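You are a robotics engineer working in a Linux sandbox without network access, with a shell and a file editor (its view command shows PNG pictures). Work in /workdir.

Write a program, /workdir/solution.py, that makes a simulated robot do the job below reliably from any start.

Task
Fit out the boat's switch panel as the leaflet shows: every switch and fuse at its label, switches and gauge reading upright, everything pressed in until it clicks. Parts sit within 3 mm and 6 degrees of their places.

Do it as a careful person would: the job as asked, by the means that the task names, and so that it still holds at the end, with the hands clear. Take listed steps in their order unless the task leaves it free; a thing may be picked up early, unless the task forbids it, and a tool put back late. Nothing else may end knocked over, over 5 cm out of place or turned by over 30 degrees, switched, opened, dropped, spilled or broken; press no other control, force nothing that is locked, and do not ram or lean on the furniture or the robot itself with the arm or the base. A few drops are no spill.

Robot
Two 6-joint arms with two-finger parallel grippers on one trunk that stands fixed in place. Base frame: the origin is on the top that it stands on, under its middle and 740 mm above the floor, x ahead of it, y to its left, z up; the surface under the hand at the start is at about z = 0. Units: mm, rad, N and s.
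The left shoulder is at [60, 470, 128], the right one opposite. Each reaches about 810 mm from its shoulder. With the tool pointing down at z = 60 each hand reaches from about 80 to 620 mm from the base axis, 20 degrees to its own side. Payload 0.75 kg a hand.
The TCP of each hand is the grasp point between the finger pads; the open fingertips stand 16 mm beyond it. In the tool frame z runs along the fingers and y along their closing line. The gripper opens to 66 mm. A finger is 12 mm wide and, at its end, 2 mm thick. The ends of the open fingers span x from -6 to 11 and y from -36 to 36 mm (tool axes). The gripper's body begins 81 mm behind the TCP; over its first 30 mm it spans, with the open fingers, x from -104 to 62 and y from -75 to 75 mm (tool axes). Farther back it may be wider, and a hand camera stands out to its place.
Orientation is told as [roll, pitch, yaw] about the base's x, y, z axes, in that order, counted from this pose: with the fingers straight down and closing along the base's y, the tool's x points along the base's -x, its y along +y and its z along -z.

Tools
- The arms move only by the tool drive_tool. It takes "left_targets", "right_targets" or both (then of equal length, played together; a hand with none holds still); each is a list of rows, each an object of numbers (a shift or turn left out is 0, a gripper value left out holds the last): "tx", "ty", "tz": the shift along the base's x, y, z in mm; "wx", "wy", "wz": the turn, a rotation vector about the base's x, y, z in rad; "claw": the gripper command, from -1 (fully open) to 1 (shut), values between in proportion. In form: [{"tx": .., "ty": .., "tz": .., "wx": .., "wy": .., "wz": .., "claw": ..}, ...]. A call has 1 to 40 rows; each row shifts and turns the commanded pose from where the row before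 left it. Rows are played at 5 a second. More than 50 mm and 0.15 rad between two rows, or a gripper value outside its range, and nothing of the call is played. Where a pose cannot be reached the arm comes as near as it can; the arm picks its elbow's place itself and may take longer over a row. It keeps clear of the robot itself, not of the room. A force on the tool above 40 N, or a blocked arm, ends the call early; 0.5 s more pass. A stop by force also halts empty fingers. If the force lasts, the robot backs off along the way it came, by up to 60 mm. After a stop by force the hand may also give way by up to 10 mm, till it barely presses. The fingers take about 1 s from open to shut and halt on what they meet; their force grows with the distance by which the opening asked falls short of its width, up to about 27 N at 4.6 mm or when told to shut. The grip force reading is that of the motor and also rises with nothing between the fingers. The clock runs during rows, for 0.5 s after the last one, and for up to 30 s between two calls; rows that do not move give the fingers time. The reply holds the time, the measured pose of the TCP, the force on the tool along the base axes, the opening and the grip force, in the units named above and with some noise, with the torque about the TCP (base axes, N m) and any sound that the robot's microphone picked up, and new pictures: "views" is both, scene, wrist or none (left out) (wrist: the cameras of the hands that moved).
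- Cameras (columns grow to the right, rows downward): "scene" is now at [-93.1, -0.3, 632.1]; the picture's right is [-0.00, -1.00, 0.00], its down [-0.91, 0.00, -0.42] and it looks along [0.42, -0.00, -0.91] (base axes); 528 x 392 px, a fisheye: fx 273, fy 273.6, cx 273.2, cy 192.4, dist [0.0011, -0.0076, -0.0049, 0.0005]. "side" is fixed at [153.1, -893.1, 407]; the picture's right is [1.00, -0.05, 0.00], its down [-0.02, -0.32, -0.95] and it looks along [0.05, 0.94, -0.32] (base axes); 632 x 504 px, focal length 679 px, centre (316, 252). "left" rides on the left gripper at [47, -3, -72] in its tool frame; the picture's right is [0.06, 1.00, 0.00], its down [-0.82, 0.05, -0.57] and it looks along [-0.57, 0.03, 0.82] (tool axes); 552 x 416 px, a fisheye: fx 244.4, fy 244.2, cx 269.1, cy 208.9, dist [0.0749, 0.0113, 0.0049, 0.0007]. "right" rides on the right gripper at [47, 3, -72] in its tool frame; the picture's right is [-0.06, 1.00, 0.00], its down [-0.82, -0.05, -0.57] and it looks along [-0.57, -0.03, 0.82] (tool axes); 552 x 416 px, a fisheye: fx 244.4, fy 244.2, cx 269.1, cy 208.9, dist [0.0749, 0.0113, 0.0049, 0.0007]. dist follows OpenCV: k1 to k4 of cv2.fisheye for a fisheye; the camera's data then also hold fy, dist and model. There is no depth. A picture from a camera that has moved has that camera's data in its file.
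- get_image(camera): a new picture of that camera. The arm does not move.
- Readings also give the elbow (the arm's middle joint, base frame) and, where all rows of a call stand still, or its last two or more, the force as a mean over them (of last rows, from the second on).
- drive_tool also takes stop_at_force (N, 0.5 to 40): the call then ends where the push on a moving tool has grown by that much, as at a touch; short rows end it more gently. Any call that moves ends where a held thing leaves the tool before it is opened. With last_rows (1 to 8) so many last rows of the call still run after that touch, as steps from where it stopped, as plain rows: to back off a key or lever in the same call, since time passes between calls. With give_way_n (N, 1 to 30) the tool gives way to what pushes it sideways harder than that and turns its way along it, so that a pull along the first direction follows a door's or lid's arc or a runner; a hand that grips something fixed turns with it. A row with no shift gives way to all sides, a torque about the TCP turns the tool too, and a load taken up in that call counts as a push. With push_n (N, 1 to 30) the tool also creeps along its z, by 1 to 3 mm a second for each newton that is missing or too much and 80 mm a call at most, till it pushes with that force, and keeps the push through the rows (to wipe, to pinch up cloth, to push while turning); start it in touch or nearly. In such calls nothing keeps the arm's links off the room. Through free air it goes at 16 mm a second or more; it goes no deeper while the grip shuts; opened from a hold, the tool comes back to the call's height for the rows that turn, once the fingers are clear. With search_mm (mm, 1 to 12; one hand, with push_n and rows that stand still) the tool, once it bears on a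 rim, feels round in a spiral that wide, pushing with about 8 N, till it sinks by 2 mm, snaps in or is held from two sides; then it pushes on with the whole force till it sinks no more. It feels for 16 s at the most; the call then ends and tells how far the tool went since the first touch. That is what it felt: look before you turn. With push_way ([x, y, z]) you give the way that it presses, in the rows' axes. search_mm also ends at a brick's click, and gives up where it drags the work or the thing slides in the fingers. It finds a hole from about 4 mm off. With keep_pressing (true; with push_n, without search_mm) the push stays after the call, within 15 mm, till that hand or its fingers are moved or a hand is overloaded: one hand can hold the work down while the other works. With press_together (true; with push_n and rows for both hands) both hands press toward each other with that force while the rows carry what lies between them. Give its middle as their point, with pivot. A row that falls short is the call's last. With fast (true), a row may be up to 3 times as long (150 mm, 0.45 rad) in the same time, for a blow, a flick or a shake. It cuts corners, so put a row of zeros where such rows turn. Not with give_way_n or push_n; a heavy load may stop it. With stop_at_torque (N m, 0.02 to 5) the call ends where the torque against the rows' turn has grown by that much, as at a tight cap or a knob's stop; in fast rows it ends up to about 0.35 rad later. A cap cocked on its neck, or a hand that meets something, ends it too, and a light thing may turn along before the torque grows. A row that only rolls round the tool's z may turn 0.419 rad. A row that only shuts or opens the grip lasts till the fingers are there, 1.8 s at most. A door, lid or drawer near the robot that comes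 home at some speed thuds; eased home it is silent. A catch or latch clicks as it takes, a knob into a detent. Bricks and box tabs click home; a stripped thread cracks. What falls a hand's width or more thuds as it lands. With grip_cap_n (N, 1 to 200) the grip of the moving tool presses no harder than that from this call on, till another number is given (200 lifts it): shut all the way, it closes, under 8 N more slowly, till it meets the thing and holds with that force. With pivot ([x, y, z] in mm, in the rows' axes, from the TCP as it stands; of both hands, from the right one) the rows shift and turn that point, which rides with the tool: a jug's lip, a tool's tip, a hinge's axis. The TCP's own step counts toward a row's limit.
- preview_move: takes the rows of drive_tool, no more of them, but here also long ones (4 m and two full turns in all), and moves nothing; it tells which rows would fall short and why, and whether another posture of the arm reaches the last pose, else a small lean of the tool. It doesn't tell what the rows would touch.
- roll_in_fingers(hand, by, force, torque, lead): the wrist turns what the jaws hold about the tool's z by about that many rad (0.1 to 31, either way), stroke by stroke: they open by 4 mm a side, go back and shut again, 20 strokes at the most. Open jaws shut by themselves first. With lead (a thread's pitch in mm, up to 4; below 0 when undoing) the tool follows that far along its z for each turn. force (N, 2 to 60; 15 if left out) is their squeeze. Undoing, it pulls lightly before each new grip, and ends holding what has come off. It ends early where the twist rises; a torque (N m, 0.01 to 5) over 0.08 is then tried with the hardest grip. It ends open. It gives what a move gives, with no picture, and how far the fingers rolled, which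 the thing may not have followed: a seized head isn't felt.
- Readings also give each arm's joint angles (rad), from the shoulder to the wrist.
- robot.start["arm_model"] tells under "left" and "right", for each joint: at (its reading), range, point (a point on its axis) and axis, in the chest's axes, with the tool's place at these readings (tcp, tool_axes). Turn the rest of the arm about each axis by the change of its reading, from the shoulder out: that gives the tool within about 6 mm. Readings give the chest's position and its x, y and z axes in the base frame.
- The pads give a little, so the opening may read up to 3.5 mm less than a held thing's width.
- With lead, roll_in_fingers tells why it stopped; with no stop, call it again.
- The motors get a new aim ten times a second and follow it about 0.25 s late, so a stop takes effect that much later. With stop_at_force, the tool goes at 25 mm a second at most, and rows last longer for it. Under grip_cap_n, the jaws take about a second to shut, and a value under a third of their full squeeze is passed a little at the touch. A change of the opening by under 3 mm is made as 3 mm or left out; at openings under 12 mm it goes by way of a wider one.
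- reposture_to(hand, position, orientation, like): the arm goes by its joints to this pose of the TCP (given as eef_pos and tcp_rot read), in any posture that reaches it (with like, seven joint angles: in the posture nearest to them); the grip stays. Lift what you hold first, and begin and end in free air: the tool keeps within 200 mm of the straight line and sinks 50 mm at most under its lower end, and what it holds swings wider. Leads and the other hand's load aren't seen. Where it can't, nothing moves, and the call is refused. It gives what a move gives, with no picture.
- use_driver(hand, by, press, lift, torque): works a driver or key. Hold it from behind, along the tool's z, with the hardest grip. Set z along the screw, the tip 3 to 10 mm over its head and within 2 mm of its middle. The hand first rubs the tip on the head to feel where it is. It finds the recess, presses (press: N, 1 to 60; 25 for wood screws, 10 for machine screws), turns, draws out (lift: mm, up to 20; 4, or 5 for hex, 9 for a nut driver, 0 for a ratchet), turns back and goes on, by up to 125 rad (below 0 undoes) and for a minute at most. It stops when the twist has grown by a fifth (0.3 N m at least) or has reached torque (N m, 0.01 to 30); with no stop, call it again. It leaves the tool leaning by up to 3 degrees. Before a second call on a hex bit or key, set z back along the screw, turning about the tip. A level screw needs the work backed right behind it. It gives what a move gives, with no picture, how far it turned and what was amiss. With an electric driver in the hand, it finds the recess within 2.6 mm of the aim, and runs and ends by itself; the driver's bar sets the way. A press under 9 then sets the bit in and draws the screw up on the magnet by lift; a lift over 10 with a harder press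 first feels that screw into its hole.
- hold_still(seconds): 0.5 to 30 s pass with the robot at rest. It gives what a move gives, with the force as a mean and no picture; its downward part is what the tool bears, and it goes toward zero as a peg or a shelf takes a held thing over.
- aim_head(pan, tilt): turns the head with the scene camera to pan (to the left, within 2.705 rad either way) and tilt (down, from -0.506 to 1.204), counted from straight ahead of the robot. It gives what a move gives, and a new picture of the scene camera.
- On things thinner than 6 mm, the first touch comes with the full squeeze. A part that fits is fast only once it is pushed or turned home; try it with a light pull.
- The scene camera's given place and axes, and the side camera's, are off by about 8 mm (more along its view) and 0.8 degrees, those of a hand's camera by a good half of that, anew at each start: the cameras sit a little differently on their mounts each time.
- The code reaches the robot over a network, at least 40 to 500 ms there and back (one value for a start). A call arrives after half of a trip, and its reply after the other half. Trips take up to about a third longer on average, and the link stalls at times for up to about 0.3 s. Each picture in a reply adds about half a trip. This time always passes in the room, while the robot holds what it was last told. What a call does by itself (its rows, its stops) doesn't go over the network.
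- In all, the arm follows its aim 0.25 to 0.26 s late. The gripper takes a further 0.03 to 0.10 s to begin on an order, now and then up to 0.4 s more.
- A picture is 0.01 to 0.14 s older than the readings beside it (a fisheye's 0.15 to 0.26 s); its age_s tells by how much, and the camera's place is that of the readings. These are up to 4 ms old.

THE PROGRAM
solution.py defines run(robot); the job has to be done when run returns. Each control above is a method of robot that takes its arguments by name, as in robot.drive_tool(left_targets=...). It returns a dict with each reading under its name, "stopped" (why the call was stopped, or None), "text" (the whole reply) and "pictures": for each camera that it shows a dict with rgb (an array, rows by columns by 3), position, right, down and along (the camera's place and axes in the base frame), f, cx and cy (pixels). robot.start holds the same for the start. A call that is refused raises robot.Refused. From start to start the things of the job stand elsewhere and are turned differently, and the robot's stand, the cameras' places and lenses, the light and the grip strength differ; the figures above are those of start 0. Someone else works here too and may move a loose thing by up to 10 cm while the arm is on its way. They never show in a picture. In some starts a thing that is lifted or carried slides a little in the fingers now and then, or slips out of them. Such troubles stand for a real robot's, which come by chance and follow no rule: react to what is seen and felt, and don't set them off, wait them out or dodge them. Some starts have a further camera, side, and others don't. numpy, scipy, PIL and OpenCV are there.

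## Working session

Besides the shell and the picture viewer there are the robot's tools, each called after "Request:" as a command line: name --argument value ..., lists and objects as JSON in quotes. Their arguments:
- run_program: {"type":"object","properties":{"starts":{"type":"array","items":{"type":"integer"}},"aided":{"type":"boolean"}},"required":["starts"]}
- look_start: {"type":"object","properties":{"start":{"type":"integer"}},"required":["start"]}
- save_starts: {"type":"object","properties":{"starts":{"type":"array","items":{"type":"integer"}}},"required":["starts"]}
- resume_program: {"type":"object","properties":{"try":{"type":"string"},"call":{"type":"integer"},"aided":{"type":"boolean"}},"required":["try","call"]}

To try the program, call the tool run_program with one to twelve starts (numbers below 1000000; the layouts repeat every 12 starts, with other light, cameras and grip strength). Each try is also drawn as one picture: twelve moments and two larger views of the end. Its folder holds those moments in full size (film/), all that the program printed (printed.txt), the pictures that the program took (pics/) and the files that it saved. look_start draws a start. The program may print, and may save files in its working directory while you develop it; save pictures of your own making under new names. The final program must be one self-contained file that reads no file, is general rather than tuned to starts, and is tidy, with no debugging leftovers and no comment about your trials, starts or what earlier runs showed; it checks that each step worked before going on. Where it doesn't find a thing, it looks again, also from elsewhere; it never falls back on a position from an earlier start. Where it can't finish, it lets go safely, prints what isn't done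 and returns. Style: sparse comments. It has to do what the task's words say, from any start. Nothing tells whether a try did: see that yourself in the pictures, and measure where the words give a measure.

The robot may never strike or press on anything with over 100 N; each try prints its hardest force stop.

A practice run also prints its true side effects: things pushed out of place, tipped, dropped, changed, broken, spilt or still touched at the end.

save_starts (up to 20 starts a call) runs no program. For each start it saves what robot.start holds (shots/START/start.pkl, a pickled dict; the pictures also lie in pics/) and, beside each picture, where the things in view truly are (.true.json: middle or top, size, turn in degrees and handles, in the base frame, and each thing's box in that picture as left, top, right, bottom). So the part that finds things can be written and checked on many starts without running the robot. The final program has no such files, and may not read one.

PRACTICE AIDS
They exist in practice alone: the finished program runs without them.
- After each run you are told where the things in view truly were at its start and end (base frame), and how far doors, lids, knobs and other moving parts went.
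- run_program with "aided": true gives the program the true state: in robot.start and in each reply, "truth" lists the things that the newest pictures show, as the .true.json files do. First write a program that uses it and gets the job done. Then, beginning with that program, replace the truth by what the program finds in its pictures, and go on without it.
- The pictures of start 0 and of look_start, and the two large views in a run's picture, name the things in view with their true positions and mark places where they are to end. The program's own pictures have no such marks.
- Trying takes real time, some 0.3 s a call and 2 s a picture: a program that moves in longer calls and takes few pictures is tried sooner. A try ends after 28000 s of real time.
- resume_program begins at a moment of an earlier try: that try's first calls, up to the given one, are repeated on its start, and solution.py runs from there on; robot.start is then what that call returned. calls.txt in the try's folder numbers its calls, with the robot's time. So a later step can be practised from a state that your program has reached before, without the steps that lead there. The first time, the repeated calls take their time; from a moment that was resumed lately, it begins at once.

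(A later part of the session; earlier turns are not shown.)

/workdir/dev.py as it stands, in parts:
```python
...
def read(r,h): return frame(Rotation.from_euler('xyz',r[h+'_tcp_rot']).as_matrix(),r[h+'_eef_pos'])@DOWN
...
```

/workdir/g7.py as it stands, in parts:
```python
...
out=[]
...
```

```bash
cd /workdir && cat src/j_job.py
```

```text
# ---------------------------------------------------------------- the job

def centred(hold, grip):
    """A part's pose in the tool's frame, once the fingers have squared it up between them."""
    across = hold[:3, :3] @ grip.pose[:3, 1]
    hold = shift(*PAD) @ turn(*np.cross(across, (0, 1, 0))) @ shift(*-PAD) @ hold
    return shift(y=-apply(hold @ grip.pose, PAD)[1]) @ hold


class Insertion:
    """Puts the part that an arm holds into its seat. Heights are above the seat, y is the closing line."""

    def __init__(self, job, plan):
        self.job, self.arm, self.part = job, plan.arm, plan.arm.part
        self.spin = turn(z=plan.grip.angle)
        self.place = inverse(job.room.panel) @ plan.goal @ self.spin
        self.seat = job.room.panel @ self.place

    def tool(self, height, lean=0.0, x=0.0, y=0.0):
        return self.seat @ shift(x, y - 7 * lean, height) @ turn(x=-lean) @ inverse(self.arm.hold @ self.spin)

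    def height(self):
        return (inverse(self.seat) @ self.arm.pose @ self.arm.hold)[2, 3]

    def push(self, forces, lean=0.0):
        self.arm.bear(self.tool(self.height(), lean), self.arm.hold[:3, 3], np.array(forces) @ self.seat[:3, :3].T, rest=2)
        self.state("push %s" % np.array(forces)[-1])  #D

    def state(self, tag):  #D
        log(" ", tag, vector_of(inverse(self.seat) @ self.arm.pose @ self.arm.hold @ self.spin) * DEG, round(self.arm.force[2]))  #D
#D
    def aim(self, x, y):
        arm, part, lean = self.arm, self.part, self.part.lean
        hover = part.depth + 4 + 14 * lean
        arm.go(self.tool(hover + 4, lean), 6, free=False)
        arm.settle(self.tool(hover + 4, lean), 2.0)
        picture = arm.relax(look=True)
        self.job.check(arm)
        panel = self.job.eyes.fit_panel(arm, picture)
        self.seat = (self.job.room.panel if panel is None else panel) @ self.place
        self.job.eyes.fit_held(arm, picture)
        if np.abs(between(arm.pose, self.tool(hover, lean))[3:]).max() > 0.45:
            raise Trouble(f"the {part.name} sits askew in the fingers")
        arm.go(self.tool(hover, lean, x, y), 3)
        arm.settle(self.tool(hover, lean, x, y), 1.4)
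        arm.trim(arm.hold[:3, 3], (self.tool(part.depth - 1.5 * isinstance(part, Fuse), lean, x, y) @ arm.hold)[:3, 3])
        self.job.check(arm)
        self.state("hover")  #D

    def enter(self):
        """Lowers the part lightly. Returns whether it has sunk in."""
        part, lean = self.part, self.part.lean
        inside = part.depth - np.clip(0.32 * part.depth, 0, 5)
        self.arm.dip(self.height() - part.depth, 0.008 if isinstance(part, Fuse) else 0.012)
        self.state("dip")  #D
        for forces in ([(0, 20 * lean * s, -4) for s in (0.25, 0.5, 0.75, 1)], [(0, 0, -6)], [(0, 0, -8)] * (part.depth < 10)):
            if self.height() > inside and forces:
                self.push(forces, lean)
        self.job.check(self.arm)
        return self.height() < inside

    def run(self):
        arm, part = self.arm, self.part
        self.job.travel(arm, self.tool(part.depth + 17, part.lean))
        for x, y in ((0, 0), (0, 0), (0.7, 0), (-0.7, 0), (0, 0.7), (0, -0.7), (0, 0), (1.4, 0), (-1.4, 0)):
            self.aim(x, y)
            since = len(arm.sounds)
            if self.enter():
                break
        else:
            arm.go(self.tool(part.depth + 17), 6, free=False)
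            raise Trouble(f"the {part.name} does not enter")
        pushes = [(0, 0, 6), (0, 0, 10), (0, 0, 14)]
        if isinstance(part, Fuse):
            pushes += [(6, 0, 14), (-6, 0, 14), (0, 0, 18), (0, 3, 18), (0, -3, 18), (8, 0, 18), (-8, 0, 18)]
        else:
            pushes += [(0, 0, 18), (0, 0, 22)]
            height = max(self.height(), 2)
            arm.follow([self.tool(height + s * (2 - height), part.lean * max(0, 1 - 2 * s)) for s in np.linspace(0.1, 1, 8)], free=False)
            self.state("deep")  #D
        for x, y, force in pushes:
            if not arm.heard("snap", since) and not arm.reply["stopped"] and self.height() > -2:
                self.push([(x * s, y * s, -force) for s in (np.linspace(0, 1, 5) if x or y else [1])])
        picture = self.job.let_go(arm)
        self.job.judge(arm, picture, part, arm.heard("snap", since))


class Job:
    def __init__(self, robot):
        self.robot = robot
        self.arms = [Arm(robot, hand) for hand in HANDS]
        self.room = Room([arm.links.shoulder for arm in self.arms])
        self.eyes = Eyes(robot, self.room, self.arms)

    def check(self, arm):
        if arm.part and arm.opening < arm.width - max(2, 0.15 * arm.width):
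            part, arm.part, part.pose = arm.part, None, None
            self.last_seen = apply(arm.pose, PAD)
            raise Trouble(f"the {part.name} has slipped out")
        if arm.reply["stopped"]:
            raise Trouble(f"the {arm.hand} arm was stopped")

    def travel(self, arm, goal, opening=None, look=False):
        for other in self.arms:
            if other is not arm and not other.parked():
                self.travel(other, other.home)
        way = route(self.room, arm, goal, opening or 0)
        if way is None:
            raise Trouble(f"there is no clear way for the {arm.hand} arm")
        picture = arm.follow(way, opening=opening, rest=2, look=look)
        self.check(arm)
        return picture

    def park(self):
        for arm in sorted(self.arms, key=Arm.parked):
            if not arm.parked():
                self.travel(arm, arm.home)

    def prepare(self):
        """Finds the panel, and calibrates each arm and its camera on it."""
        for arm in self.arms:
            self.eyes.fit_mount(arm, arm.go(arm.home, opening=66, rest=3, look=True))
        self.eyes.find_panel()
        self.eyes.find_leaflet()
        views = ((0, 190, 140, -1.57, 0, -0.3), (-50, 110, 115, -0.4, 0.15, -0.2), (30, 80, 125, -2.4, -0.15, 0),
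                 (-20, 20, 120, 0, 0, 0.1), (0, 90, 115, -1.5, 0, 0.1), (0, 130, 150, -0.8, 0, 0), (-30, 60, 140, -2, 0, -0.1))
        for arm in self.arms:
            good = 0
            for x, y, z, yaw, roll, pitch in views:
                pose = shift(*self.room.panel[:2, 3]) @ flat(x, arm.side * y, arm.side * yaw, z) @ turn(roll, pitch) @ DOWN
                if good < 5 and route(self.room, arm, pose, 66):
                    good += self.eyes.fit_panel(arm, self.travel(arm, pose, look=True)) is not None
            log("calibrated", good, arm.offsets * 57.3)  #D
            if good < 2:
                raise Trouble(f"the {arm.hand} hand's camera does not make out the panel")
        self.park()
        self.eyes.find_leaflet()
        self.eyes.survey()

    def look_for(self, part):
        """Searches with the hands' cameras: where it was last, at the stand, then all over the table."""
        room, fuse = self.room, isinstance(part, Fuse)
        places = [(self.last_seen, 2)] * (self.last_seen is not None)
        places += [(room.stand.pose[:3, 3], 3)] * (fuse and room.stand.pose is not None) if room.stand.pose is not None else []
        places += [((x, y), 1) for x, y in itertools.product((200, 50, 350), (0, -150, 150, -290, 290))]
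        for place, views in places:
            point = (*place[:2], min(room.floor((*place[:2], 0)), 25))
            for arm, pose in itertools.islice(viewpoints(room, self.arms, point), views):
                view = self.eyes.view(arm, self.travel(arm, pose, 66, look=True))
                keep("look", arm, part, arm.reply, arm.hand, self.room)  #D
                self.eyes.search(view, [each for each in room.parts if each.pose is None and (fuse or each is part)])
                if part.pose is not None:
                    return
        raise Trouble(f"the {part.name} is not to be found")

    def plan(self, part):
        plan = plan_for(self.room, self.arms, part)
        if plan is None:
            raise Trouble(f"there is no grip for the {part.name}")
        log("plan", plan.arm.hand, round(np.degrees(plan.grip.angle)), round(plan.grip.slant, 1), plan.opening, plan.to_seat)  #D
        return plan

    def take(self, part):
        plan, height = self.plan(part), 55
        for look in range(6):
            arm, before = plan.arm, part.pose
            self.travel(arm, shift(z=height) @ part.pose @ plan.grip.pose, plan.opening)
            if height < 30:
                arm.settle(shift(z=height) @ part.pose @ plan.grip.pose, 2.0)
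            self.last_seen = part.pose[:3, 3]
            if not self.eyes.inspect(arm, arm.relax(look=True), part):
                raise Trouble(f"the {part.name} is not where it was")
            moved = between(before, part.pose)
            steady = np.linalg.norm(moved[:3]) < 4 and np.linalg.norm(moved[3:]) < 0.15
            grasp = part.pose @ plan.grip.pose
            if height < 30 and steady and crowding(self.room, part, grasp[None], plan.opening)[0] < np.inf:
                break
            plan, height = self.plan(part), 22 if np.linalg.norm(moved[:3]) < 25 else 55
        else:
            raise Trouble(f"the {part.name} is not seen twice in one place")
        arm.go(shift(z=1) @ grasp, 5)
        self.check(arm)
        miss = arm.settle(grasp, 1.0)
        self.check(arm)
        arm.relax(opening=0, rest=6)
        log("grip", arm.opening, miss, vector_of(inverse(grasp) @ arm.pose) * DEG)  #D
        if abs(arm.opening + 1.2 - plan.grip.width) > 2.5:
            arm.drive(opening=plan.opening, rest=5)
            raise Trouble(f"the fingers have missed the {part.name}")
        arm.part, arm.width, arm.hold = part, arm.opening, centred(inverse(arm.pose) @ part.pose, plan.grip)
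        picture = arm.go(shift(z=36) @ arm.pose, 6, rest=2, look=True)
        self.check(arm)
        self.eyes.fit_held(arm, picture)
        return plan

    def let_go(self, arm):
        part, arm.part = arm.part, None
        part.pose = arm.pose @ arm.hold
        arm.relax()
        arm.drive(opening=max(arm.opening + 8, 14), rest=5)
        return arm.go(shift(z=28) @ arm.pose, 6, rest=2, look=True)

    def set_down(self, arm, goal):
        part, tool = arm.part, goal @ inverse(arm.hold)
        self.travel(arm, shift(z=10) @ tool)
        arm.settle(shift(z=4) @ tool, 1.5)
        arm.dip(4, 0.008)
        picture = self.let_go(arm)
        part.pose, self.last_seen = goal, goal[:3, 3]
        self.eyes.inspect(arm, picture, part)

    def judge(self, arm, picture, part, snapped):
        """A part is fitted when it has clicked and is seen in its place."""
        part.seated = True
        offset = self.eyes.fit_seated(arm, picture, part)
        straight = offset is not None and np.linalg.norm(offset[:3]) < 3 and np.linalg.norm(offset[3:]) < 0.1
        part.seated = snapped and straight
        log("  seated", part.seated, snapped)  #D
        if offset is None:
            self.last_seen = apply(self.room.panel, part.seat[:3, 3])
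            raise Trouble(f"the {part.name} is not in its seat")

    def in_seat(self, part):
        offsets = np.array([vector_of(inverse(self.room.panel @ seat) @ part.pose) for seat in part.seats()])
        return np.any(np.all(np.abs(offsets) < (2, 2, 6, 0.15, 0.15, 0.15 if part.round and not part.marked else 0.08), 1))

    def press(self, part):
        """Presses a part that stands in its seat home with the fingertips."""
        grips = [grip for grip in part.grips if grip.by_head and abs(grip.slant) < 0.55 and grip.width == part.head[0]]
        costs = ratings(self.room, self.arms, part, part.pose, grips, 0) + [3 * abs(grip.slant) for grip in grips]
        for a, k in zip(*np.unravel_index(np.argsort(costs, None)[:12], costs.shape)):
            arm, grip = self.arms[a], grips[k]
            tip = np.array([3.8 + np.clip(53 * grip.slant, -5.3, 5.3), 0, 16])
            touch = part.pose @ shift(z=part.size[2]) @ frame(grip.pose[:3, :3]) @ shift(*-tip)
            if costs[a, k] < np.inf and arm.reaches(touch):
                break
        else:
            raise Trouble(f"the {part.name} cannot be pressed")
        self.travel(arm, shift(z=10) @ touch, part.span)
        arm.settle(shift(z=3) @ touch, 1.2)
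        arm.trim(tip, apply(touch, tip), 0.5, 5)
        self.check(arm)
        since = len(arm.sounds)
        arm.dip(arm.pose[2, 3] - touch[2, 3], 0.008)
        for force in (8, 14, 20, 25, 29):
            if not arm.heard("snap", since) and not arm.reply["stopped"]:
                arm.bear(shift(z=arm.pose[2, 3] - touch[2, 3]) @ touch, tip, [(0, 0, -force)], rest=2)
                log("  press", force, between(touch, arm.pose) * DEG, round(arm.force[2]))  #D
        arm.relax()
        arm.go(shift(z=20) @ arm.pose, 6)
        picture = arm.drive(opening=max(30, part.span + 14), rest=4, look=True)
        self.judge(arm, picture, part, arm.heard("snap", since))

    def put_aside(self, arm):
        """Sets a held part down where the table is free."""
        part = arm.part
        for (x, y), yaw in itertools.product(free_spots(self.room, part), np.arange(0, 2 * PI, PI / 4)):
            goal = flat(x, y, yaw_of(arm.pose @ arm.hold) + yaw) @ part.rests[0]
            tool = goal @ inverse(arm.hold)
            if crowding(self.room, part, tool[None], arm.opening + 8)[0] + strain(arm, tool) < np.inf and arm.reaches(tool):
                return self.set_down(arm, goal)
        raise Trouble(f"there is no room to set the {part.name} down")

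    def withdraw(self):
        for arm in self.arms:
            if not arm.parked():
                arm.go(raised(arm.pose, 105), 10, free=False)
                self.check(arm)
                if arm.part:
                    self.put_aside(arm)
        self.park()

    def fit(self, part):
        log("==", part.name)  #D
        self.last_seen, troubled, pressed = None, False, False
        for attempt in range(10):
            try:
                if troubled:
                    self.withdraw()
                    self.eyes.survey()
                troubled = False
                if part.pose is None:
                    self.look_for(part)
                if self.in_seat(part) and not pressed:
                    pressed = True
                    self.press(part)
                else:
                    plan, pressed = self.take(part), False
                    if plan.to_seat:
                        Insertion(self, plan).run()
                    else:
                        self.set_down(plan.arm, plan.goal)
                if part.seated:
                    return
            except Trouble as trouble:
                print(f"Trying again: {trouble}.")
                troubled = True
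        self.withdraw()


def run(robot):
    job = Job(robot)
    try:
        job.prepare()
        for part in job.room.parts:
            job.fit(part)
        job.withdraw()
    except Trouble as trouble:
        print(f"Stopped: {trouble}.")
    missing = [part.name for part in job.room.parts if not part.seated]
    print("Not fitted: " + ", ".join(missing) + "." if missing else "The panel is fitted out.")
```

```bash
cd /workdir && for f in ed.py tr.py sec.sh lg.sh fs.py g7.py e3.py e5.py d1.py dev.py; do echo "=== $f"; cat $f; done; ls runs
```

```text
=== ed.py
def sub(f,a,b):
    import glob
    f=glob.glob('/workdir/src/'+f+'_*.py')[0] if len(f)==1 else f
    s=open(f).read(); assert s.count(a)==1,(f,s.count(a),a); open(f,'w').write(s.replace(a,b))
=== tr.py
import sys,glob,re,collections
for d in sorted(glob.glob(f'/workdir/runs/{sys.argv[1]}*')):
    s=open(d+'/out.txt').read(); parts=s.split('\n== ')
    o=[]
    for p in parts[1:]:
        L=p.split('\n'); tr=collections.Counter(re.sub('the %s'%L[0],'it',l[14:]) for l in L if l.startswith('Trying'))
        h=sum(l.strip().startswith('hover') for l in L); pr=sum(l.strip().startswith('press') for l in L); st=sum('STOP' in l for l in L)
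        if tr or h>2 or pr or st or 'seated True' not in p: o.append('%s[hov %d%s%s] %s%s'%(L[0],h,' press %d'%pr if pr else '',' stop %d'%st if st else '',dict(tr) if tr else '','' if 'seated True' in p else ' FAIL'))
    print(d.split('/')[-1],[l for l in s.split('\n') if l.startswith(('Not fitted','The panel','Stopped','Traceback'))]); [print('   ',x) for x in o]
=== sec.sh
#!/bin/bash
# sec.sh run part [filter]
awk -v p="== $2" '$0==p{f=1;next} /^== /{f=0} f' /workdir/runs/$1/out.txt | grep -v "${3:-^search$}" | cut -c1-170
=== lg.sh
#!/bin/bash
# short log
for d in "$@"; do echo "#### $d"; grep -v "^panel\| push\| hover\| dip\| deep\|\*\*\*\|^search$\|^marks\|^overview\|^leaflet\|^find panel\|^calib" $d/out.txt | cut -c1-170; done
=== fs.py
import glob,re,sys,numpy as np
for d in sorted(sum([glob.glob(f'runs/{a}*') for a in sys.argv[2:]],[])):
    for p in open(d+'/out.txt').read().split('\n== ')[1:]:
        L=p.split('\n')
        if sys.argv[1] not in L[0]: continue
        o=[]
        for l in L:
            l=l.strip(); v=[float(x) for x in re.findall(r'-?\d+\.?\d*',l)]
            if l.startswith('plan'): pl=l.split()[1][0]+l.split()[3][:4]
            if l.startswith('dip'): o.append('| %.1f,%.1f,%.1f'%tuple(v[:3]))
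            if l.startswith('push'):
                s='%.1f,%.1f,%.1f'%tuple(v[3:6]); f='%s%d:'%('+' if v[0]>0 else '-' if v[0]<0 else 'y' if v[1] else '',-v[2])
                o.append(f+(s if v[0] or v[1] or abs(v[5]-z)>.6 else '%.1f'%v[5]))
            if l.startswith(('dip','push')): z=v[2] if l.startswith('dip') else v[5]
            if 'snap' in l and '***' in l: o.append('*')
        if o: print(d[-2:],L[0][:3],pl,' '.join(o)[:190])
=== g7.py
from dev import *
# g7.py run:part:tag:index ...
out=[]
for a in sys.argv[1:]:
    run,name,tag,idx=a.split(':'); K=[k for k in load(run) if k['tag']==tag and (k['part'] or '').startswith(name)]
    for i in map(int,idx.split(',')):
        k=K[i]; v,parts=review(k); p=parts[k['part']]; pic=v.picture
        X=k['tool']@k['hold'] if tag in('held',) else p.pose
        if X is None: X=k['panel']@p.seat
        g=inverse(v.camera)@X
        f=Fit(pic,p.solids,g,spread(*[.001]*3,*[1e-5]*3),v.scene(p),v.up,TABLE,reaches=(3,))
        c=pic.project(apply(g,p.centre)); w=int(max(p.size.max(),30)*1.0*244/np.linalg.norm(apply(g,p.centre))+16); out.append(cv2.resize(draw(pic,f,3,(*c,w),0.6),(400,400)))
        cv2.putText(out[-1],'%s %s %d'%(run[-2:],tag,i),(3,14),0,0.5,(0,255,255),1)
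mont(out,'v/a.png',3 if len(out)<10 else 4)
=== e3.py
from dev import *
K=load(sys.argv[1]); seen={}
for k in K:
    if k['tag'] in('pre','sits') and k['poses'][k['part']] is not None:
        n=seen[k['part'],k['tag']]=seen.get((k['part'],k['tag']),0)+1
        if n>2: continue
        v,parts=review(k); p=parts[k['part']]
        if k['tag']=='pre': s,pose=v.track(p,p.pose)
        else: pose=p.pose; s=v.rate(p,pose)
        print(k['tag'],p.name,'%.2f'%s,'marks %.2f'%v.upright(p,pose)[0])
    if k['tag']=='look':
        v,parts=review(k); print('look',*['%s %.2f'%(p.name,v.find(p)[0]) for p in parts.values()])
=== e5.py
from dev import *
from p1 import R
def case(run,name,pose=None,idx=None):
    K=load(run); k=[k for k in K if k['poses'][name] is not None and k['tag']=='scene'][-1]; room,parts=reroom(k); p=parts[name]
    for o in ('dust cap','red fuse'):
        if o!=name and parts[o].pose is not None and np.linalg.norm(parts[o].pose[:3,3]-p.pose[:3,3])<30: parts[o].pose=None
    if pose is not None: p.pose=pose(p)
    r=R(); r.start=pickle.load(open('shots/0/start.pkl','rb')); arms=[Arm(r,h) for h in HANDS]
    print(run,name,apply(p.pose,p.centre),np.degrees(tilt_of(p.pose)),np.degrees(yaw_of(p.pose)))
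    tk=ratings(room,arms,p,p.pose,p.grips,8); ok=np.argwhere(np.isfinite(tk))
    print('  usable',len(ok),[(HANDS[a][0],round(np.degrees(p.grips[k].angle)),round(p.grips[k].slant,1),p.grips[k].by_head) for a,k in ok[np.argsort(tk[np.isfinite(tk)])[:8]]])
    pl=plan_for(room,arms,p); print('  plan',pl and (pl.arm.hand,np.degrees(pl.grip.angle),pl.grip.slant,pl.to_seat))
    return room,arms,p
if __name__=='__main__':
    Arm.reaches=lambda s,p,a=0:True
    case('027_start19','outlet'); case('028_start16','outlet'); case('027_start22','white switch'); case('028_start26','yellow fuse')
=== d1.py
from dev import *
from p1 import truths,tname
import time
for s in map(int,sys.argv[1:]):
    S=pickle.load(open(f'shots/{s}/start.pkl','rb')); T=truths(s); room=Room([(60,470,128),(60,-470,128)]); pic=Picture(S['pictures']['scene']); t0=time.time()
    room.panel=find_panel(pic)[1]; f=Fit(pic,PANEL,inverse(pic.pose)@room.panel,spread(15,15,15,.015,.015,.015)); v=View(room,pic,room.panel@inverse(f.pose))
    sc,L=find_leaflet(v); t=T.get('switch panel leaflet'); o=['leaf %.2f'%sc+(str(np.round(vector_of(inverse(flat(*t['centre'][:2],np.radians(t['yaw']))@shift(y=-96.5))@L)*DEG)[[0,1,5]]) if t else str(L[:2,3].round()))]; room.leaflet=L
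    for p in [room.stand]+room.parts[:5]+room.parts[10:]+room.parts[5:10]:
        q,X=v.find(p); t=T.get(tname(p))
        if X is None or t is None: o.append(p.name[:3]+' none'); continue
        e=np.linalg.norm(apply(X,p.centre)-t['centre']); dy=abs(wrap(np.degrees(yaw_of(X))-t['yaw'],180))*(not p.round)
        o.append('%s %.2f%s'%(p.name[:3],q,'(%d,%d,%d)'%(e,dy,np.degrees(tilt_of(X))) if e>14 or dy>12 or abs(np.degrees(tilt_of(X))-t['tilt'])>15 else ''))
        if q>.45 and 'fuse' not in p.name[-4:]: p.pose=X
    print(s,'%.0fs'%(time.time()-t0),' '.join(o),flush=True)
=== dev.py
import glob,pickle,sys,json
import numpy as np
np.set_printoptions(precision=2,suppress=True,linewidth=200)
for f in sorted(glob.glob('/workdir/src/[a-i]_*.py')): exec(compile(open(f).read(),f,'exec'))
from mont import mont
from ld import pics
def draw(pic,fit=None,k=2,crop=None,g=0.7,pts=None):
    im=(255*(pic.rgb[...,::-1]/255.)**g).astype(np.uint8); im=cv2.resize(im,None,fx=k,fy=k,interpolation=cv2.INTER_CUBIC)
    for f in (fit if isinstance(fit,list) else [fit]):
        if f is None or not hasattr(f,'edges'): continue
        px=pic.project(apply(f.pose,f.edges.points))
        for p,w,w0 in zip(px,f.weight,f.edges.weight):
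            cv2.circle(im,tuple(np.round(((p+.5)*k-.5)*16).astype(int)),20,(0,255,0) if w>0.3*w0 else (0,0,255),-1,cv2.LINE_AA,4)
    if pts is not None:
        for p in pts: cv2.circle(im,tuple(np.round(((p+.5)*k-.5)*16).astype(int)),20,(255,255,0),-1,cv2.LINE_AA,4)
    if crop is not None:
        (x,y),w=np.round(np.array(crop[:2])*k).astype(int),int(crop[2]*k)
        x=np.clip(x,0,im.shape[1]); y=np.clip(y,0,im.shape[0])
        im=cv2.copyMakeBorder(im,w,w,w,w,0)[y:y+2*w,x:x+2*w]
    return im[::-1,::-1].copy()
def synth(pic,scene,up,ground=(165,160,140)):
    px=np.stack(np.meshgrid(np.arange(pic.size[0]),np.arange(pic.size[1])),-1)
    return np.clip(render(scene,pic.rays(px).reshape(-1,3),up,ground)[1],0,255).reshape(*px.shape[:2],3).astype(np.uint8)
def sample_ids(build,D,fit):
    """how each edge point moves with the dimensions: returns dict name -> (n,3) derivative"""
    def bodies(S): return [b for s in S for b in (s,*s.holes)]
    B=bodies(build(D)); P=fit.edges.points
    A=np.vstack([b.corners[b.edges[:,0]] for b in B]); Bb=np.vstack([b.corners[b.edges[:,1]] for b in B])
    ok=np.concatenate([np.full(len(b.edges),b.weight>0) for b in B])
    d=Bb-A; t=np.clip(np.einsum('nec,ec->ne',P[:,None]-A,d)/(np.sum(d*d,1)+1e-12),0,1)
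    dist=np.linalg.norm(P[:,None]-A-t[...,None]*d,axis=2)+(~ok)*9; e=dist.argmin(1); t=t[np.arange(len(P)),e]
    return e,t
def edge_table(S):
    B=[b for s in S for b in (s,*s.holes)]
    return np.vstack([b.corners[b.edges[:,0]] for b in B]),np.vstack([b.corners[b.edges[:,1]] for b in B])
def bundle(build,D,free,views,iters=4,sig=3.0,verbose=True,reaches=(4,3)):
    """views: list of dict(pic,pose,cov,guess,others,up); updates D and poses"""
    for it in range(iters):
        S=build(D); A0,B0=edge_table(S); dT={}
        for n in free:
            A1,B1=edge_table(build({**D,n:D[n]+0.02})); dT[n]=((A1-A0)/0.02,(B1-B0)/0.02)
        H=np.eye(len(free))/sig**2; g=np.zeros(len(free)); Q=[]; R=[]
        for v in views:
            f=Fit(v['pic'],S,v.get('guess',v['pose']),v['cov'],v.get('others',()),v.get('up'),reaches=reaches,start=v['pose'],**({'ground':v['ground']} if 'ground' in v else {})); v['pose']=f.pose; v['fit']=f; Q.append(f.quality)
            if not hasattr(f,'edges'): continue
            E=f.edges; e,t=sample_ids(build,D,f); base=E.offsets(f.pose)
            Jp=np.array([(E.offsets(f.pose@pose_of(d))-base)/d.sum() for d in np.diag([0.05]*3+[0.001]*3)]).T
            Jd=[]
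            for n in free:
                dp=dT[n][0][e]*(1-t[:,None])+dT[n][1][e]*t[:,None]
                Jd.append((np.sum((E.picture.project(apply(f.pose,E.points+0.02*dp))-E.pixels)*E.across,1)-base)/0.02)
            Jd=np.array(Jd).T; err,good=E.match(f.pose,1.0); w=E.weight*good/(1+(err/1.2)**2)**2/0.64
            pr=np.linalg.inv(v['cov']); Hpp=(Jp.T*w)@Jp+pr; Hpd=(Jp.T*w)@Jd; gp=(Jp.T*w)@err+pr@vector_of(inverse(f.pose)@v.get('guess',v['pose']))
            H+=(Jd.T*w)@Jd-Hpd.T@np.linalg.solve(Hpp,Hpd); g+=(Jd.T*w)@err-Hpd.T@np.linalg.solve(Hpp,gp)
            R.append(np.sqrt(np.sum(w*err**2)/(w.sum()+1e-9)))
        dx=np.linalg.solve(H,g)
        for n,x in zip(free,dx): D[n]+=x
        if verbose: print(it,'q',np.round(np.mean(Q),3),'rms',np.round(np.mean(R),3),'step',np.abs(dx).max().round(2))
    sd=np.sqrt(np.diag(np.linalg.inv(H)))
    if verbose: print(' '.join(f'{n}={D[n]:.2f}({s:.2f})' for n,s in zip(free,sd)))
    return D
def colours(views,S):
    """median real colour for each rendered colour"""
    from collections import defaultdict
    A=defaultdict(list)
    for v in views:
        pic=v['pic']; px=np.stack(np.meshgrid(np.arange(pic.size[0]),np.arange(pic.size[1])),-1)
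        d,c,o=render([(S,v['pose']),*v.get('others',())],pic.rays(px).reshape(-1,3),v['pose'][:3,2] if v.get('up') is None else v['up'],(0,0,0))
        key=(np.round(c/3).astype(int)@[1,256,65536]*(o==0)).reshape(px.shape[:2]).astype(np.float32)
        ok=(cv2.erode(key,np.ones((3,3)))==cv2.dilate(key,np.ones((3,3))))&(key>0)&pic.shows(px,10)
        for k in np.unique(key[ok]): A[int(k)].append(pic.rgb[ok&(key==k)])
    for k,x in sorted(A.items(),key=lambda a:-sum(map(len,a[1])))[:24]:
        x=np.vstack(x); print([k%256*3,k//256%256*3,k//65536*3],len(x),np.median(x,0),end=' | ')
    print()
def read(r,h): return frame(Rotation.from_euler('xyz',r[h+'_tcp_rot']).as_matrix(),r[h+'_eef_pos'])@DOWN
NOM=MOUNTS
def fitmount(pic,h,w):
    g=inverse(NOM[h]); A=adjoint(NOM[h]); cov=A@spread(3.5,3.5,6,.006,.006,.006)@A.T
    return max((Fit(pic,finger_model(w),g,cov,up=-g[:3,2],reaches=(20,10,5,3),start=shift(*d)@g) for d in [(0,0,0),(6,0,0),(-6,0,0),(0,6,0),(0,-6,0)]),key=lambda f:f.support)
DEG=np.array([1,1,1,57.3,57.3,57.3])
def load(run): return pickle.load(open(glob.glob(f'/workdir/runs/{run}*')[0]+'/log.pkl','rb'))
def reroom(k):
    room=Room([np.array([60,470,128.]),np.array([60,-470,128.])]); room.panel,room.leaflet,room.stand.pose=k['panel'],k['leaflet'],k['stand']
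    for p in room.parts: p.pose=k['poses'][p.name]
    return room,{p.name:p for p in room.parts}
def review(k,load=False):
    room,parts=reroom(k); riders=[(finger_model(k['opening']),inverse(k['mount']))]
    return View(room,Picture(k['pic']),k['tool']@k['mount'],riders),parts
def patchim(view,thing,pose,n=330):
    P=Patch(view,thing,apply(pose,thing.centre)); kinds,depth=P.masks(pose)
    px=view.picture.project(P.rays); real=view.picture.sample(px).clip(0,255)
    ims=[255*(real[...,::-1]/255)**0.7]+[np.dstack([s*0,np.maximum(s,0)*255,np.maximum(-s,0)*255]) for s in P.signs]
    out=[]
    for j,im in enumerate(ims):
        im=cv2.resize(im.astype(np.uint8),(n,n),interpolation=cv2.INTER_NEAREST); K=cv2.resize(kinds.astype(np.uint8),(n,n),interpolation=cv2.INTER_NEAREST)
        im[cv2.dilate(K,np.ones((2,2)))!=K]=(255,255,255); out.append(im[::-1,::-1].copy())
    cv2.putText(out[0],'%s %.2f'%(thing.name,P.rate(pose)),(3,14),0,0.5,(0,255,255),1)
    return out
002_start1
003_start0
005_start0
006_start0
007_start0
007_start1
007_start3
007_start6
007_start8
008_start0
009_start0
010_start0
011_start0
012_start0
013_start0
013_start12
014_start0
015_start0
016_start0
017_start0
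018_start0
019_start0
020_start0
021_start0
022_start0
023_start0
024_start0
025_start0
026_start0
026_start13
027_start14
027_start15
027_start16
027_start17
027_start18
027_start19
027_start20
027_start21
027_start22
027_start23
028_start15
028_start16
028_start25
028_start26
```

```bash
cd /workdir && cat > h1.py <<'E'
import glob,re,collections,numpy as np
Q=collections.defaultdict(list)
for d in sorted(glob.glob('runs/02[678]*')):
    for p in open(d+'/out.txt').read().split('\n== ')[1:]:
        L=p.split('\n'); name=L[0]
        for l in L:
            if l.strip().startswith('hold q'):
                v=[float(x) for x in re.findall(r'-?\d+\.?\d*',l)]
                Q[name].append((v[0],v[7]))
for n,v in Q.items():
    v=np.array(v); print(n,len(v),'q',np.percentile(v[:,0],[0,5,25,50,75,100]).round(2),'ratio',np.percentile(v[:,1],[50,90,100]).round(2))
E
python3 h1.py; python3 g7.py 027_start22:white:held:0,1,2 027_start20:white:held:0,1 027_start21:white:held:0 027_start16:blue\ s:held:0,1 027_start23:white:held:1
```

```text
red switch 33 q [0.63 0.64 0.73 0.77 0.84 0.91] ratio [1.01 1.04 1.14]
white switch 65 q [0.4  0.47 0.56 0.62 0.72 0.95] ratio [1.14 1.34 1.92]
blue switch 45 q [0.21 0.31 0.62 0.74 0.8  0.89] ratio [1.01 1.2  1.59]
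green switch 32 q [0.54 0.56 0.65 0.68 0.74 0.92] ratio [1.01 1.06 1.15]
yellow switch 37 q [0.44 0.55 0.65 0.69 0.74 0.93] ratio [1.02 1.16 1.5 ]
orange fuse 30 q [0.53 0.55 0.63 0.7  0.79 0.88] ratio [1.12 1.3  1.47]
purple fuse 33 q [0.58 0.6  0.7  0.78 0.82 0.9 ] ratio [1.09 1.43 1.53]
red fuse 29 q [0.46 0.57 0.68 0.79 0.83 0.89] ratio [1.08 1.27 1.58]
yellow fuse 47 q [0.47 0.52 0.57 0.66 0.74 0.87] ratio [1.12 1.49 2.44]
blue fuse 33 q [0.64 0.66 0.75 0.81 0.88 0.94] ratio [1.06 1.26 1.43]
gauge 38 q [0.48 0.67 0.81 0.9  0.93 1.  ] ratio [1.   1.05 1.24]
outlet 28 q [0.37 0.48 0.68 0.72 0.74 0.83] ratio [1.03 1.15 1.32]
dust cap 54 q [0.21 0.5  0.69 0.76 0.85 0.95] ratio [1.14 1.42 4.59]
```

View /workdir/v/a.png

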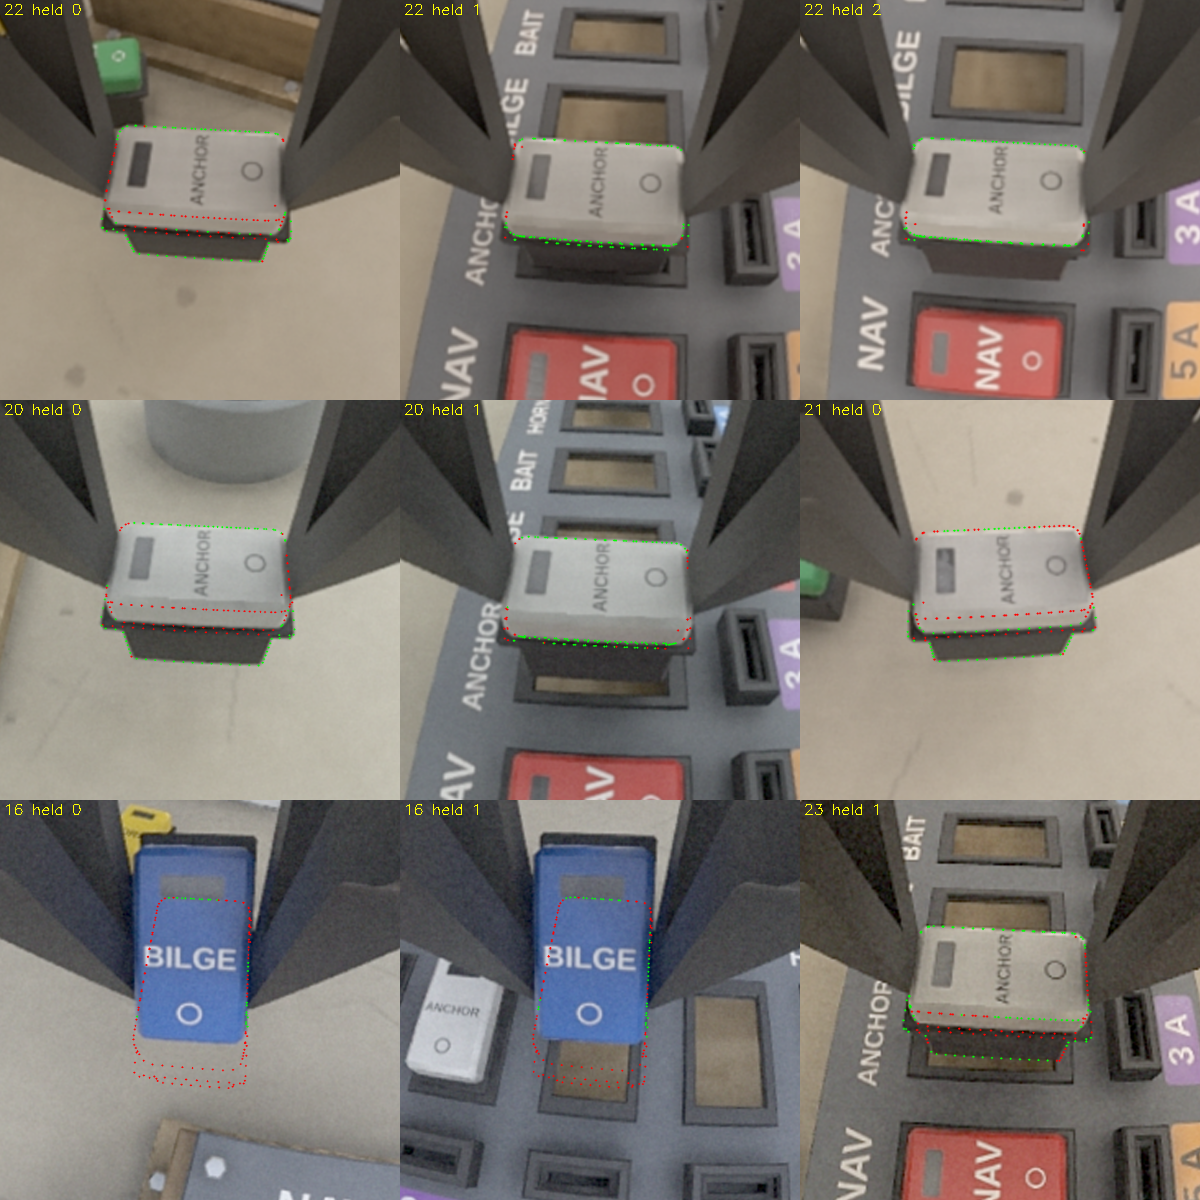

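```bash
cd /workdir && cat > h2.py <<'E'
import glob,re,collections,numpy as np,sys
for d in sorted(sum([glob.glob(f'runs/{a}*') for a in sys.argv[1:]],[])):
    for p in open(d+'/out.txt').read().split('\n== ')[1:]:
        L=p.split('\n'); name=L[0]; i=0
        for j,l in enumerate(L):
            if l.strip().startswith('hold q'):
                v=[float(x) for x in re.findall(r'-?\d+\.?\d*',l)]
                if v[0]<0.45 or v[7]>1.42: print(d[5:],name,i,l,L[j-1])
                i+=1
E
python3 h2.py 026 027 028
```

```text
026_start0 yellow fuse 1 hold q 0.66 [-0.3 -0.2 0.1 0.1 -0.1 0.4] slid 1.48 [-0.6 0. 2.4 0.1 -3.3 0.3] apart 0.84 0.79 0.75
026_start13 red fuse 1 hold q 0.64 [ 0.1 -0.1 0.1 0. -0.1 0.1] slid 1.55 [ 0.2 -0. 1.5 0.1 -4.8 0. ] apart 0.32 0.63 0.60
027_start14 white switch 1 hold q 0.47 [-0.5 0.3 -0.4 0.1 -2.6 -0.1] slid 1.87 [ 1. -0. -5.2 -0.1 -2.2 0.2] apart 4.62 -0.04 0.19
027_start14 purple fuse 0 hold q 0.71 [-0.1 -0.1 -0. -0. 0.4 -0.1] slid 1.49 [-0.7 -0.2 -2.6 0. 2.5 -0.2] apart 0.84 0.32 0.39
027_start14 outlet 1 hold q 0.37 [ 0.4 -0.4 -0.1 -0.5 -0.7 0. ] slid 1.30 [ 1.7 -0.9 0.3 -1.6 -3. 0. ] apart 1.22 -0.42 -0.42
027_start14 outlet 2 hold q 0.43 [-0.3 0.3 0.2 0.2 0.2 0. ] slid 1.14 [-1.8 1.2 0. 1.9 3.1 -0. ] apart 1.27 -0.43 -0.43
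027_start14 dust cap 0 hold q 0.62 [-0. -0.2 -0.2 0.1 0.3 0. ] slid 1.43 [ 1.9 -0.9 -4.5 -1.8 -3.2 0. ] apart 1.11 0.76 0.84
027_start15 purple fuse 1 hold q 0.61 [ 0.3 -0. 0.1 0.1 -0.1 -0.1] slid 1.44 [-0.8 0. 1.4 0.1 -1.2 -0.2] apart 0.47 0.48 0.49
027_start15 red fuse 0 hold q 0.53 [ 0.4 -0.1 0. -0. -0.1 0.1] slid 1.58 [ 4.3 -0.2 1.7 -0.2 -9.5 0.3] apart 3.26 0.10 0.38
027_start15 yellow fuse 0 hold q 0.47 [ 0.6 0. 0. -0. -0. -0. ] slid 1.80 [ 2.4 0. 2.2 -0. -1.6 0.3] apart 3.53 0.34 0.60
027_start15 yellow fuse 1 hold q 0.54 [-0.1 -0.3 0.1 -0.1 -0. 0.4] slid 2.44 [-1.2 0.2 4.1 0. -6.3 -0. ] apart 0.76 0.77 0.70
027_start16 white switch 1 hold q 0.58 [ 0.1 0. -0. 0.1 -0.4 -0. ] slid 1.51 [ 12.4 -0.1 0.5 -0. -24. -0.1] apart 4.81 0.24 0.44
027_start16 blue switch 0 hold q 0.21 [ 0.3 0.9 0.1 0.3 0. -0.6] slid 1.21 [ 0.3 2.2 1.9 8.1 -0. -1. ] apart 2.10 0.02 -0.04
027_start16 blue switch 1 hold q 0.25 [ 0.1 0. -0. 0.1 0.1 -0.7] slid 1.10 [ 0.1 3. -0.3 7.9 0.1 -0.6] apart 1.37 0.08 -0.03
027_start16 blue switch 4 hold q 0.26 [ 0.7 -0.1 -0.1 0. 0.6 0.1] slid 1.59 [ 5.2 -0.2 -3.4 -0.1 -10.4 -0.2] apart 5.03 0.61 0.71
027_start16 yellow switch 1 hold q 0.44 [-1.2 0.2 -0.7 0.1 0.1 0.1] slid 1.50 [ 0.2 0. -3.2 0. 1.2 0.2] apart 3.49 0.24 0.34
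027_start16 dust cap 2 hold q 0.21 [ 0.2 0.8 0.1 0.2 -0.1 -0. ] slid 4.59 [ 2. 3.3 2.2 5.4 -2.4 0.1] apart 5.43 0.60 0.85
027_start17 purple fuse 1 hold q 0.69 [-0.1 -0. 0. 0.1 -0.1 0.1] slid 1.53 [ 0.4 0.1 1.2 0.1 -6.2 0.1] apart 1.39 0.59 0.58
027_start19 yellow switch 2 hold q 0.44 [ 0.5 0.2 -0.5 0.2 -0.1 -0.2] slid 1.30 [ 1.2 -0.4 -2.9 0. 0.2 -0.2] apart 1.50 0.55 0.63
027_start19 orange fuse 1 hold q 0.72 [-0.1 -0.1 0.1 -0. -0.1 0.1] slid 1.44 [ 0.5 -0. 0.7 -0. -6.1 0.1] apart 0.42 0.70 0.69
027_start19 yellow fuse 1 hold q 0.53 [-0.2 0.2 0. 0. 0. 0.3] slid 1.51 [ 0. 0. 2.8 -0.1 -8.3 0.3] apart 0.64 0.69 0.60
027_start19 yellow fuse 2 hold q 0.50 [0. 0.1 0.1 0.1 0.1 0.2] slid 1.55 [ 0.2 -0.1 3.4 -0. -9. 0.2] apart 0.77 0.74 0.66
027_start19 blue fuse 1 hold q 0.88 [-0.2 -0. 0.1 -0. -0. 0.2] slid 1.43 [-0.4 0.1 2. -0.1 -3.4 0.2] apart 0.29 0.44 0.41
027_start19 dust cap 2 hold q 0.49 [-0.1 -0. -0.2 -0.3 0.2 -0. ] slid 1.73 [ 1.5 2.5 -4.4 7.5 -4.3 0. ] apart 1.21 0.74 0.82
027_start19 dust cap 3 hold q 0.56 [-0.1 0.2 -0.1 -0.1 0. -0. ] slid 1.55 [ 1.7 2.7 -4.4 8.3 -4.9 0. ] apart 1.25 0.76 0.83
027_start20 white switch 1 hold q 0.49 [ 0. 0. -0.1 -0. -0.2 -0. ] slid 1.53 [ 12.6 0. 0.3 -0. -24.2 0.2] apart 4.58 0.22 0.45
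027_start20 white switch 3 hold q 0.41 [-0. 0.2 0. 0.1 1.1 0.1] slid 1.03 [ 1. 0.2 -2.7 0.3 -4.1 0.1] apart 4.92 -0.49 -0.66
027_start21 purple fuse 2 hold q 0.72 [ 0.1 0. -0. 0.1 0. -0.1] slid 1.46 [-0.3 0.1 2.4 0.1 9.8 -0. ] apart 2.13 0.68 0.57
027_start22 white switch 1 hold q 0.40 [ 0. -0. -0.3 -0. -2.5 -0.1] slid 1.92 [ 8.6 -0.1 -2.9 -0.1 -18.6 -0.2] apart 6.49 0.11 0.43
027_start23 orange fuse 3 hold q 0.63 [-0. -0.1 0.1 0. -0.2 0.2] slid 1.47 [-2.3 0.1 2. 0. 3.4 -0.1] apart 0.26 0.60 0.57
028_start15 yellow fuse 1 hold q 0.55 [-0.3 0. 0.1 0. 0.1 -0. ] slid 1.69 [-0.4 0.2 3.6 0. -8.5 -0.1] apart 0.65 0.70 0.65
028_start16 dust cap 0 hold q 0.49 [ 0.6 -0.1 -0.2 -0. 0. 0. ] slid 1.78 [ 2.4 -0.4 -4.3 -0. -3.6 0.1] apart 1.40 0.60 0.68
028_start16 dust cap 6 hold q 0.50 [ 0.8 0.3 -0.1 0. -0.2 -0. ] slid 1.48 [ 1.2 0.5 -3.3 -0.9 1.5 0.1] apart 1.31 0.63 0.70
```

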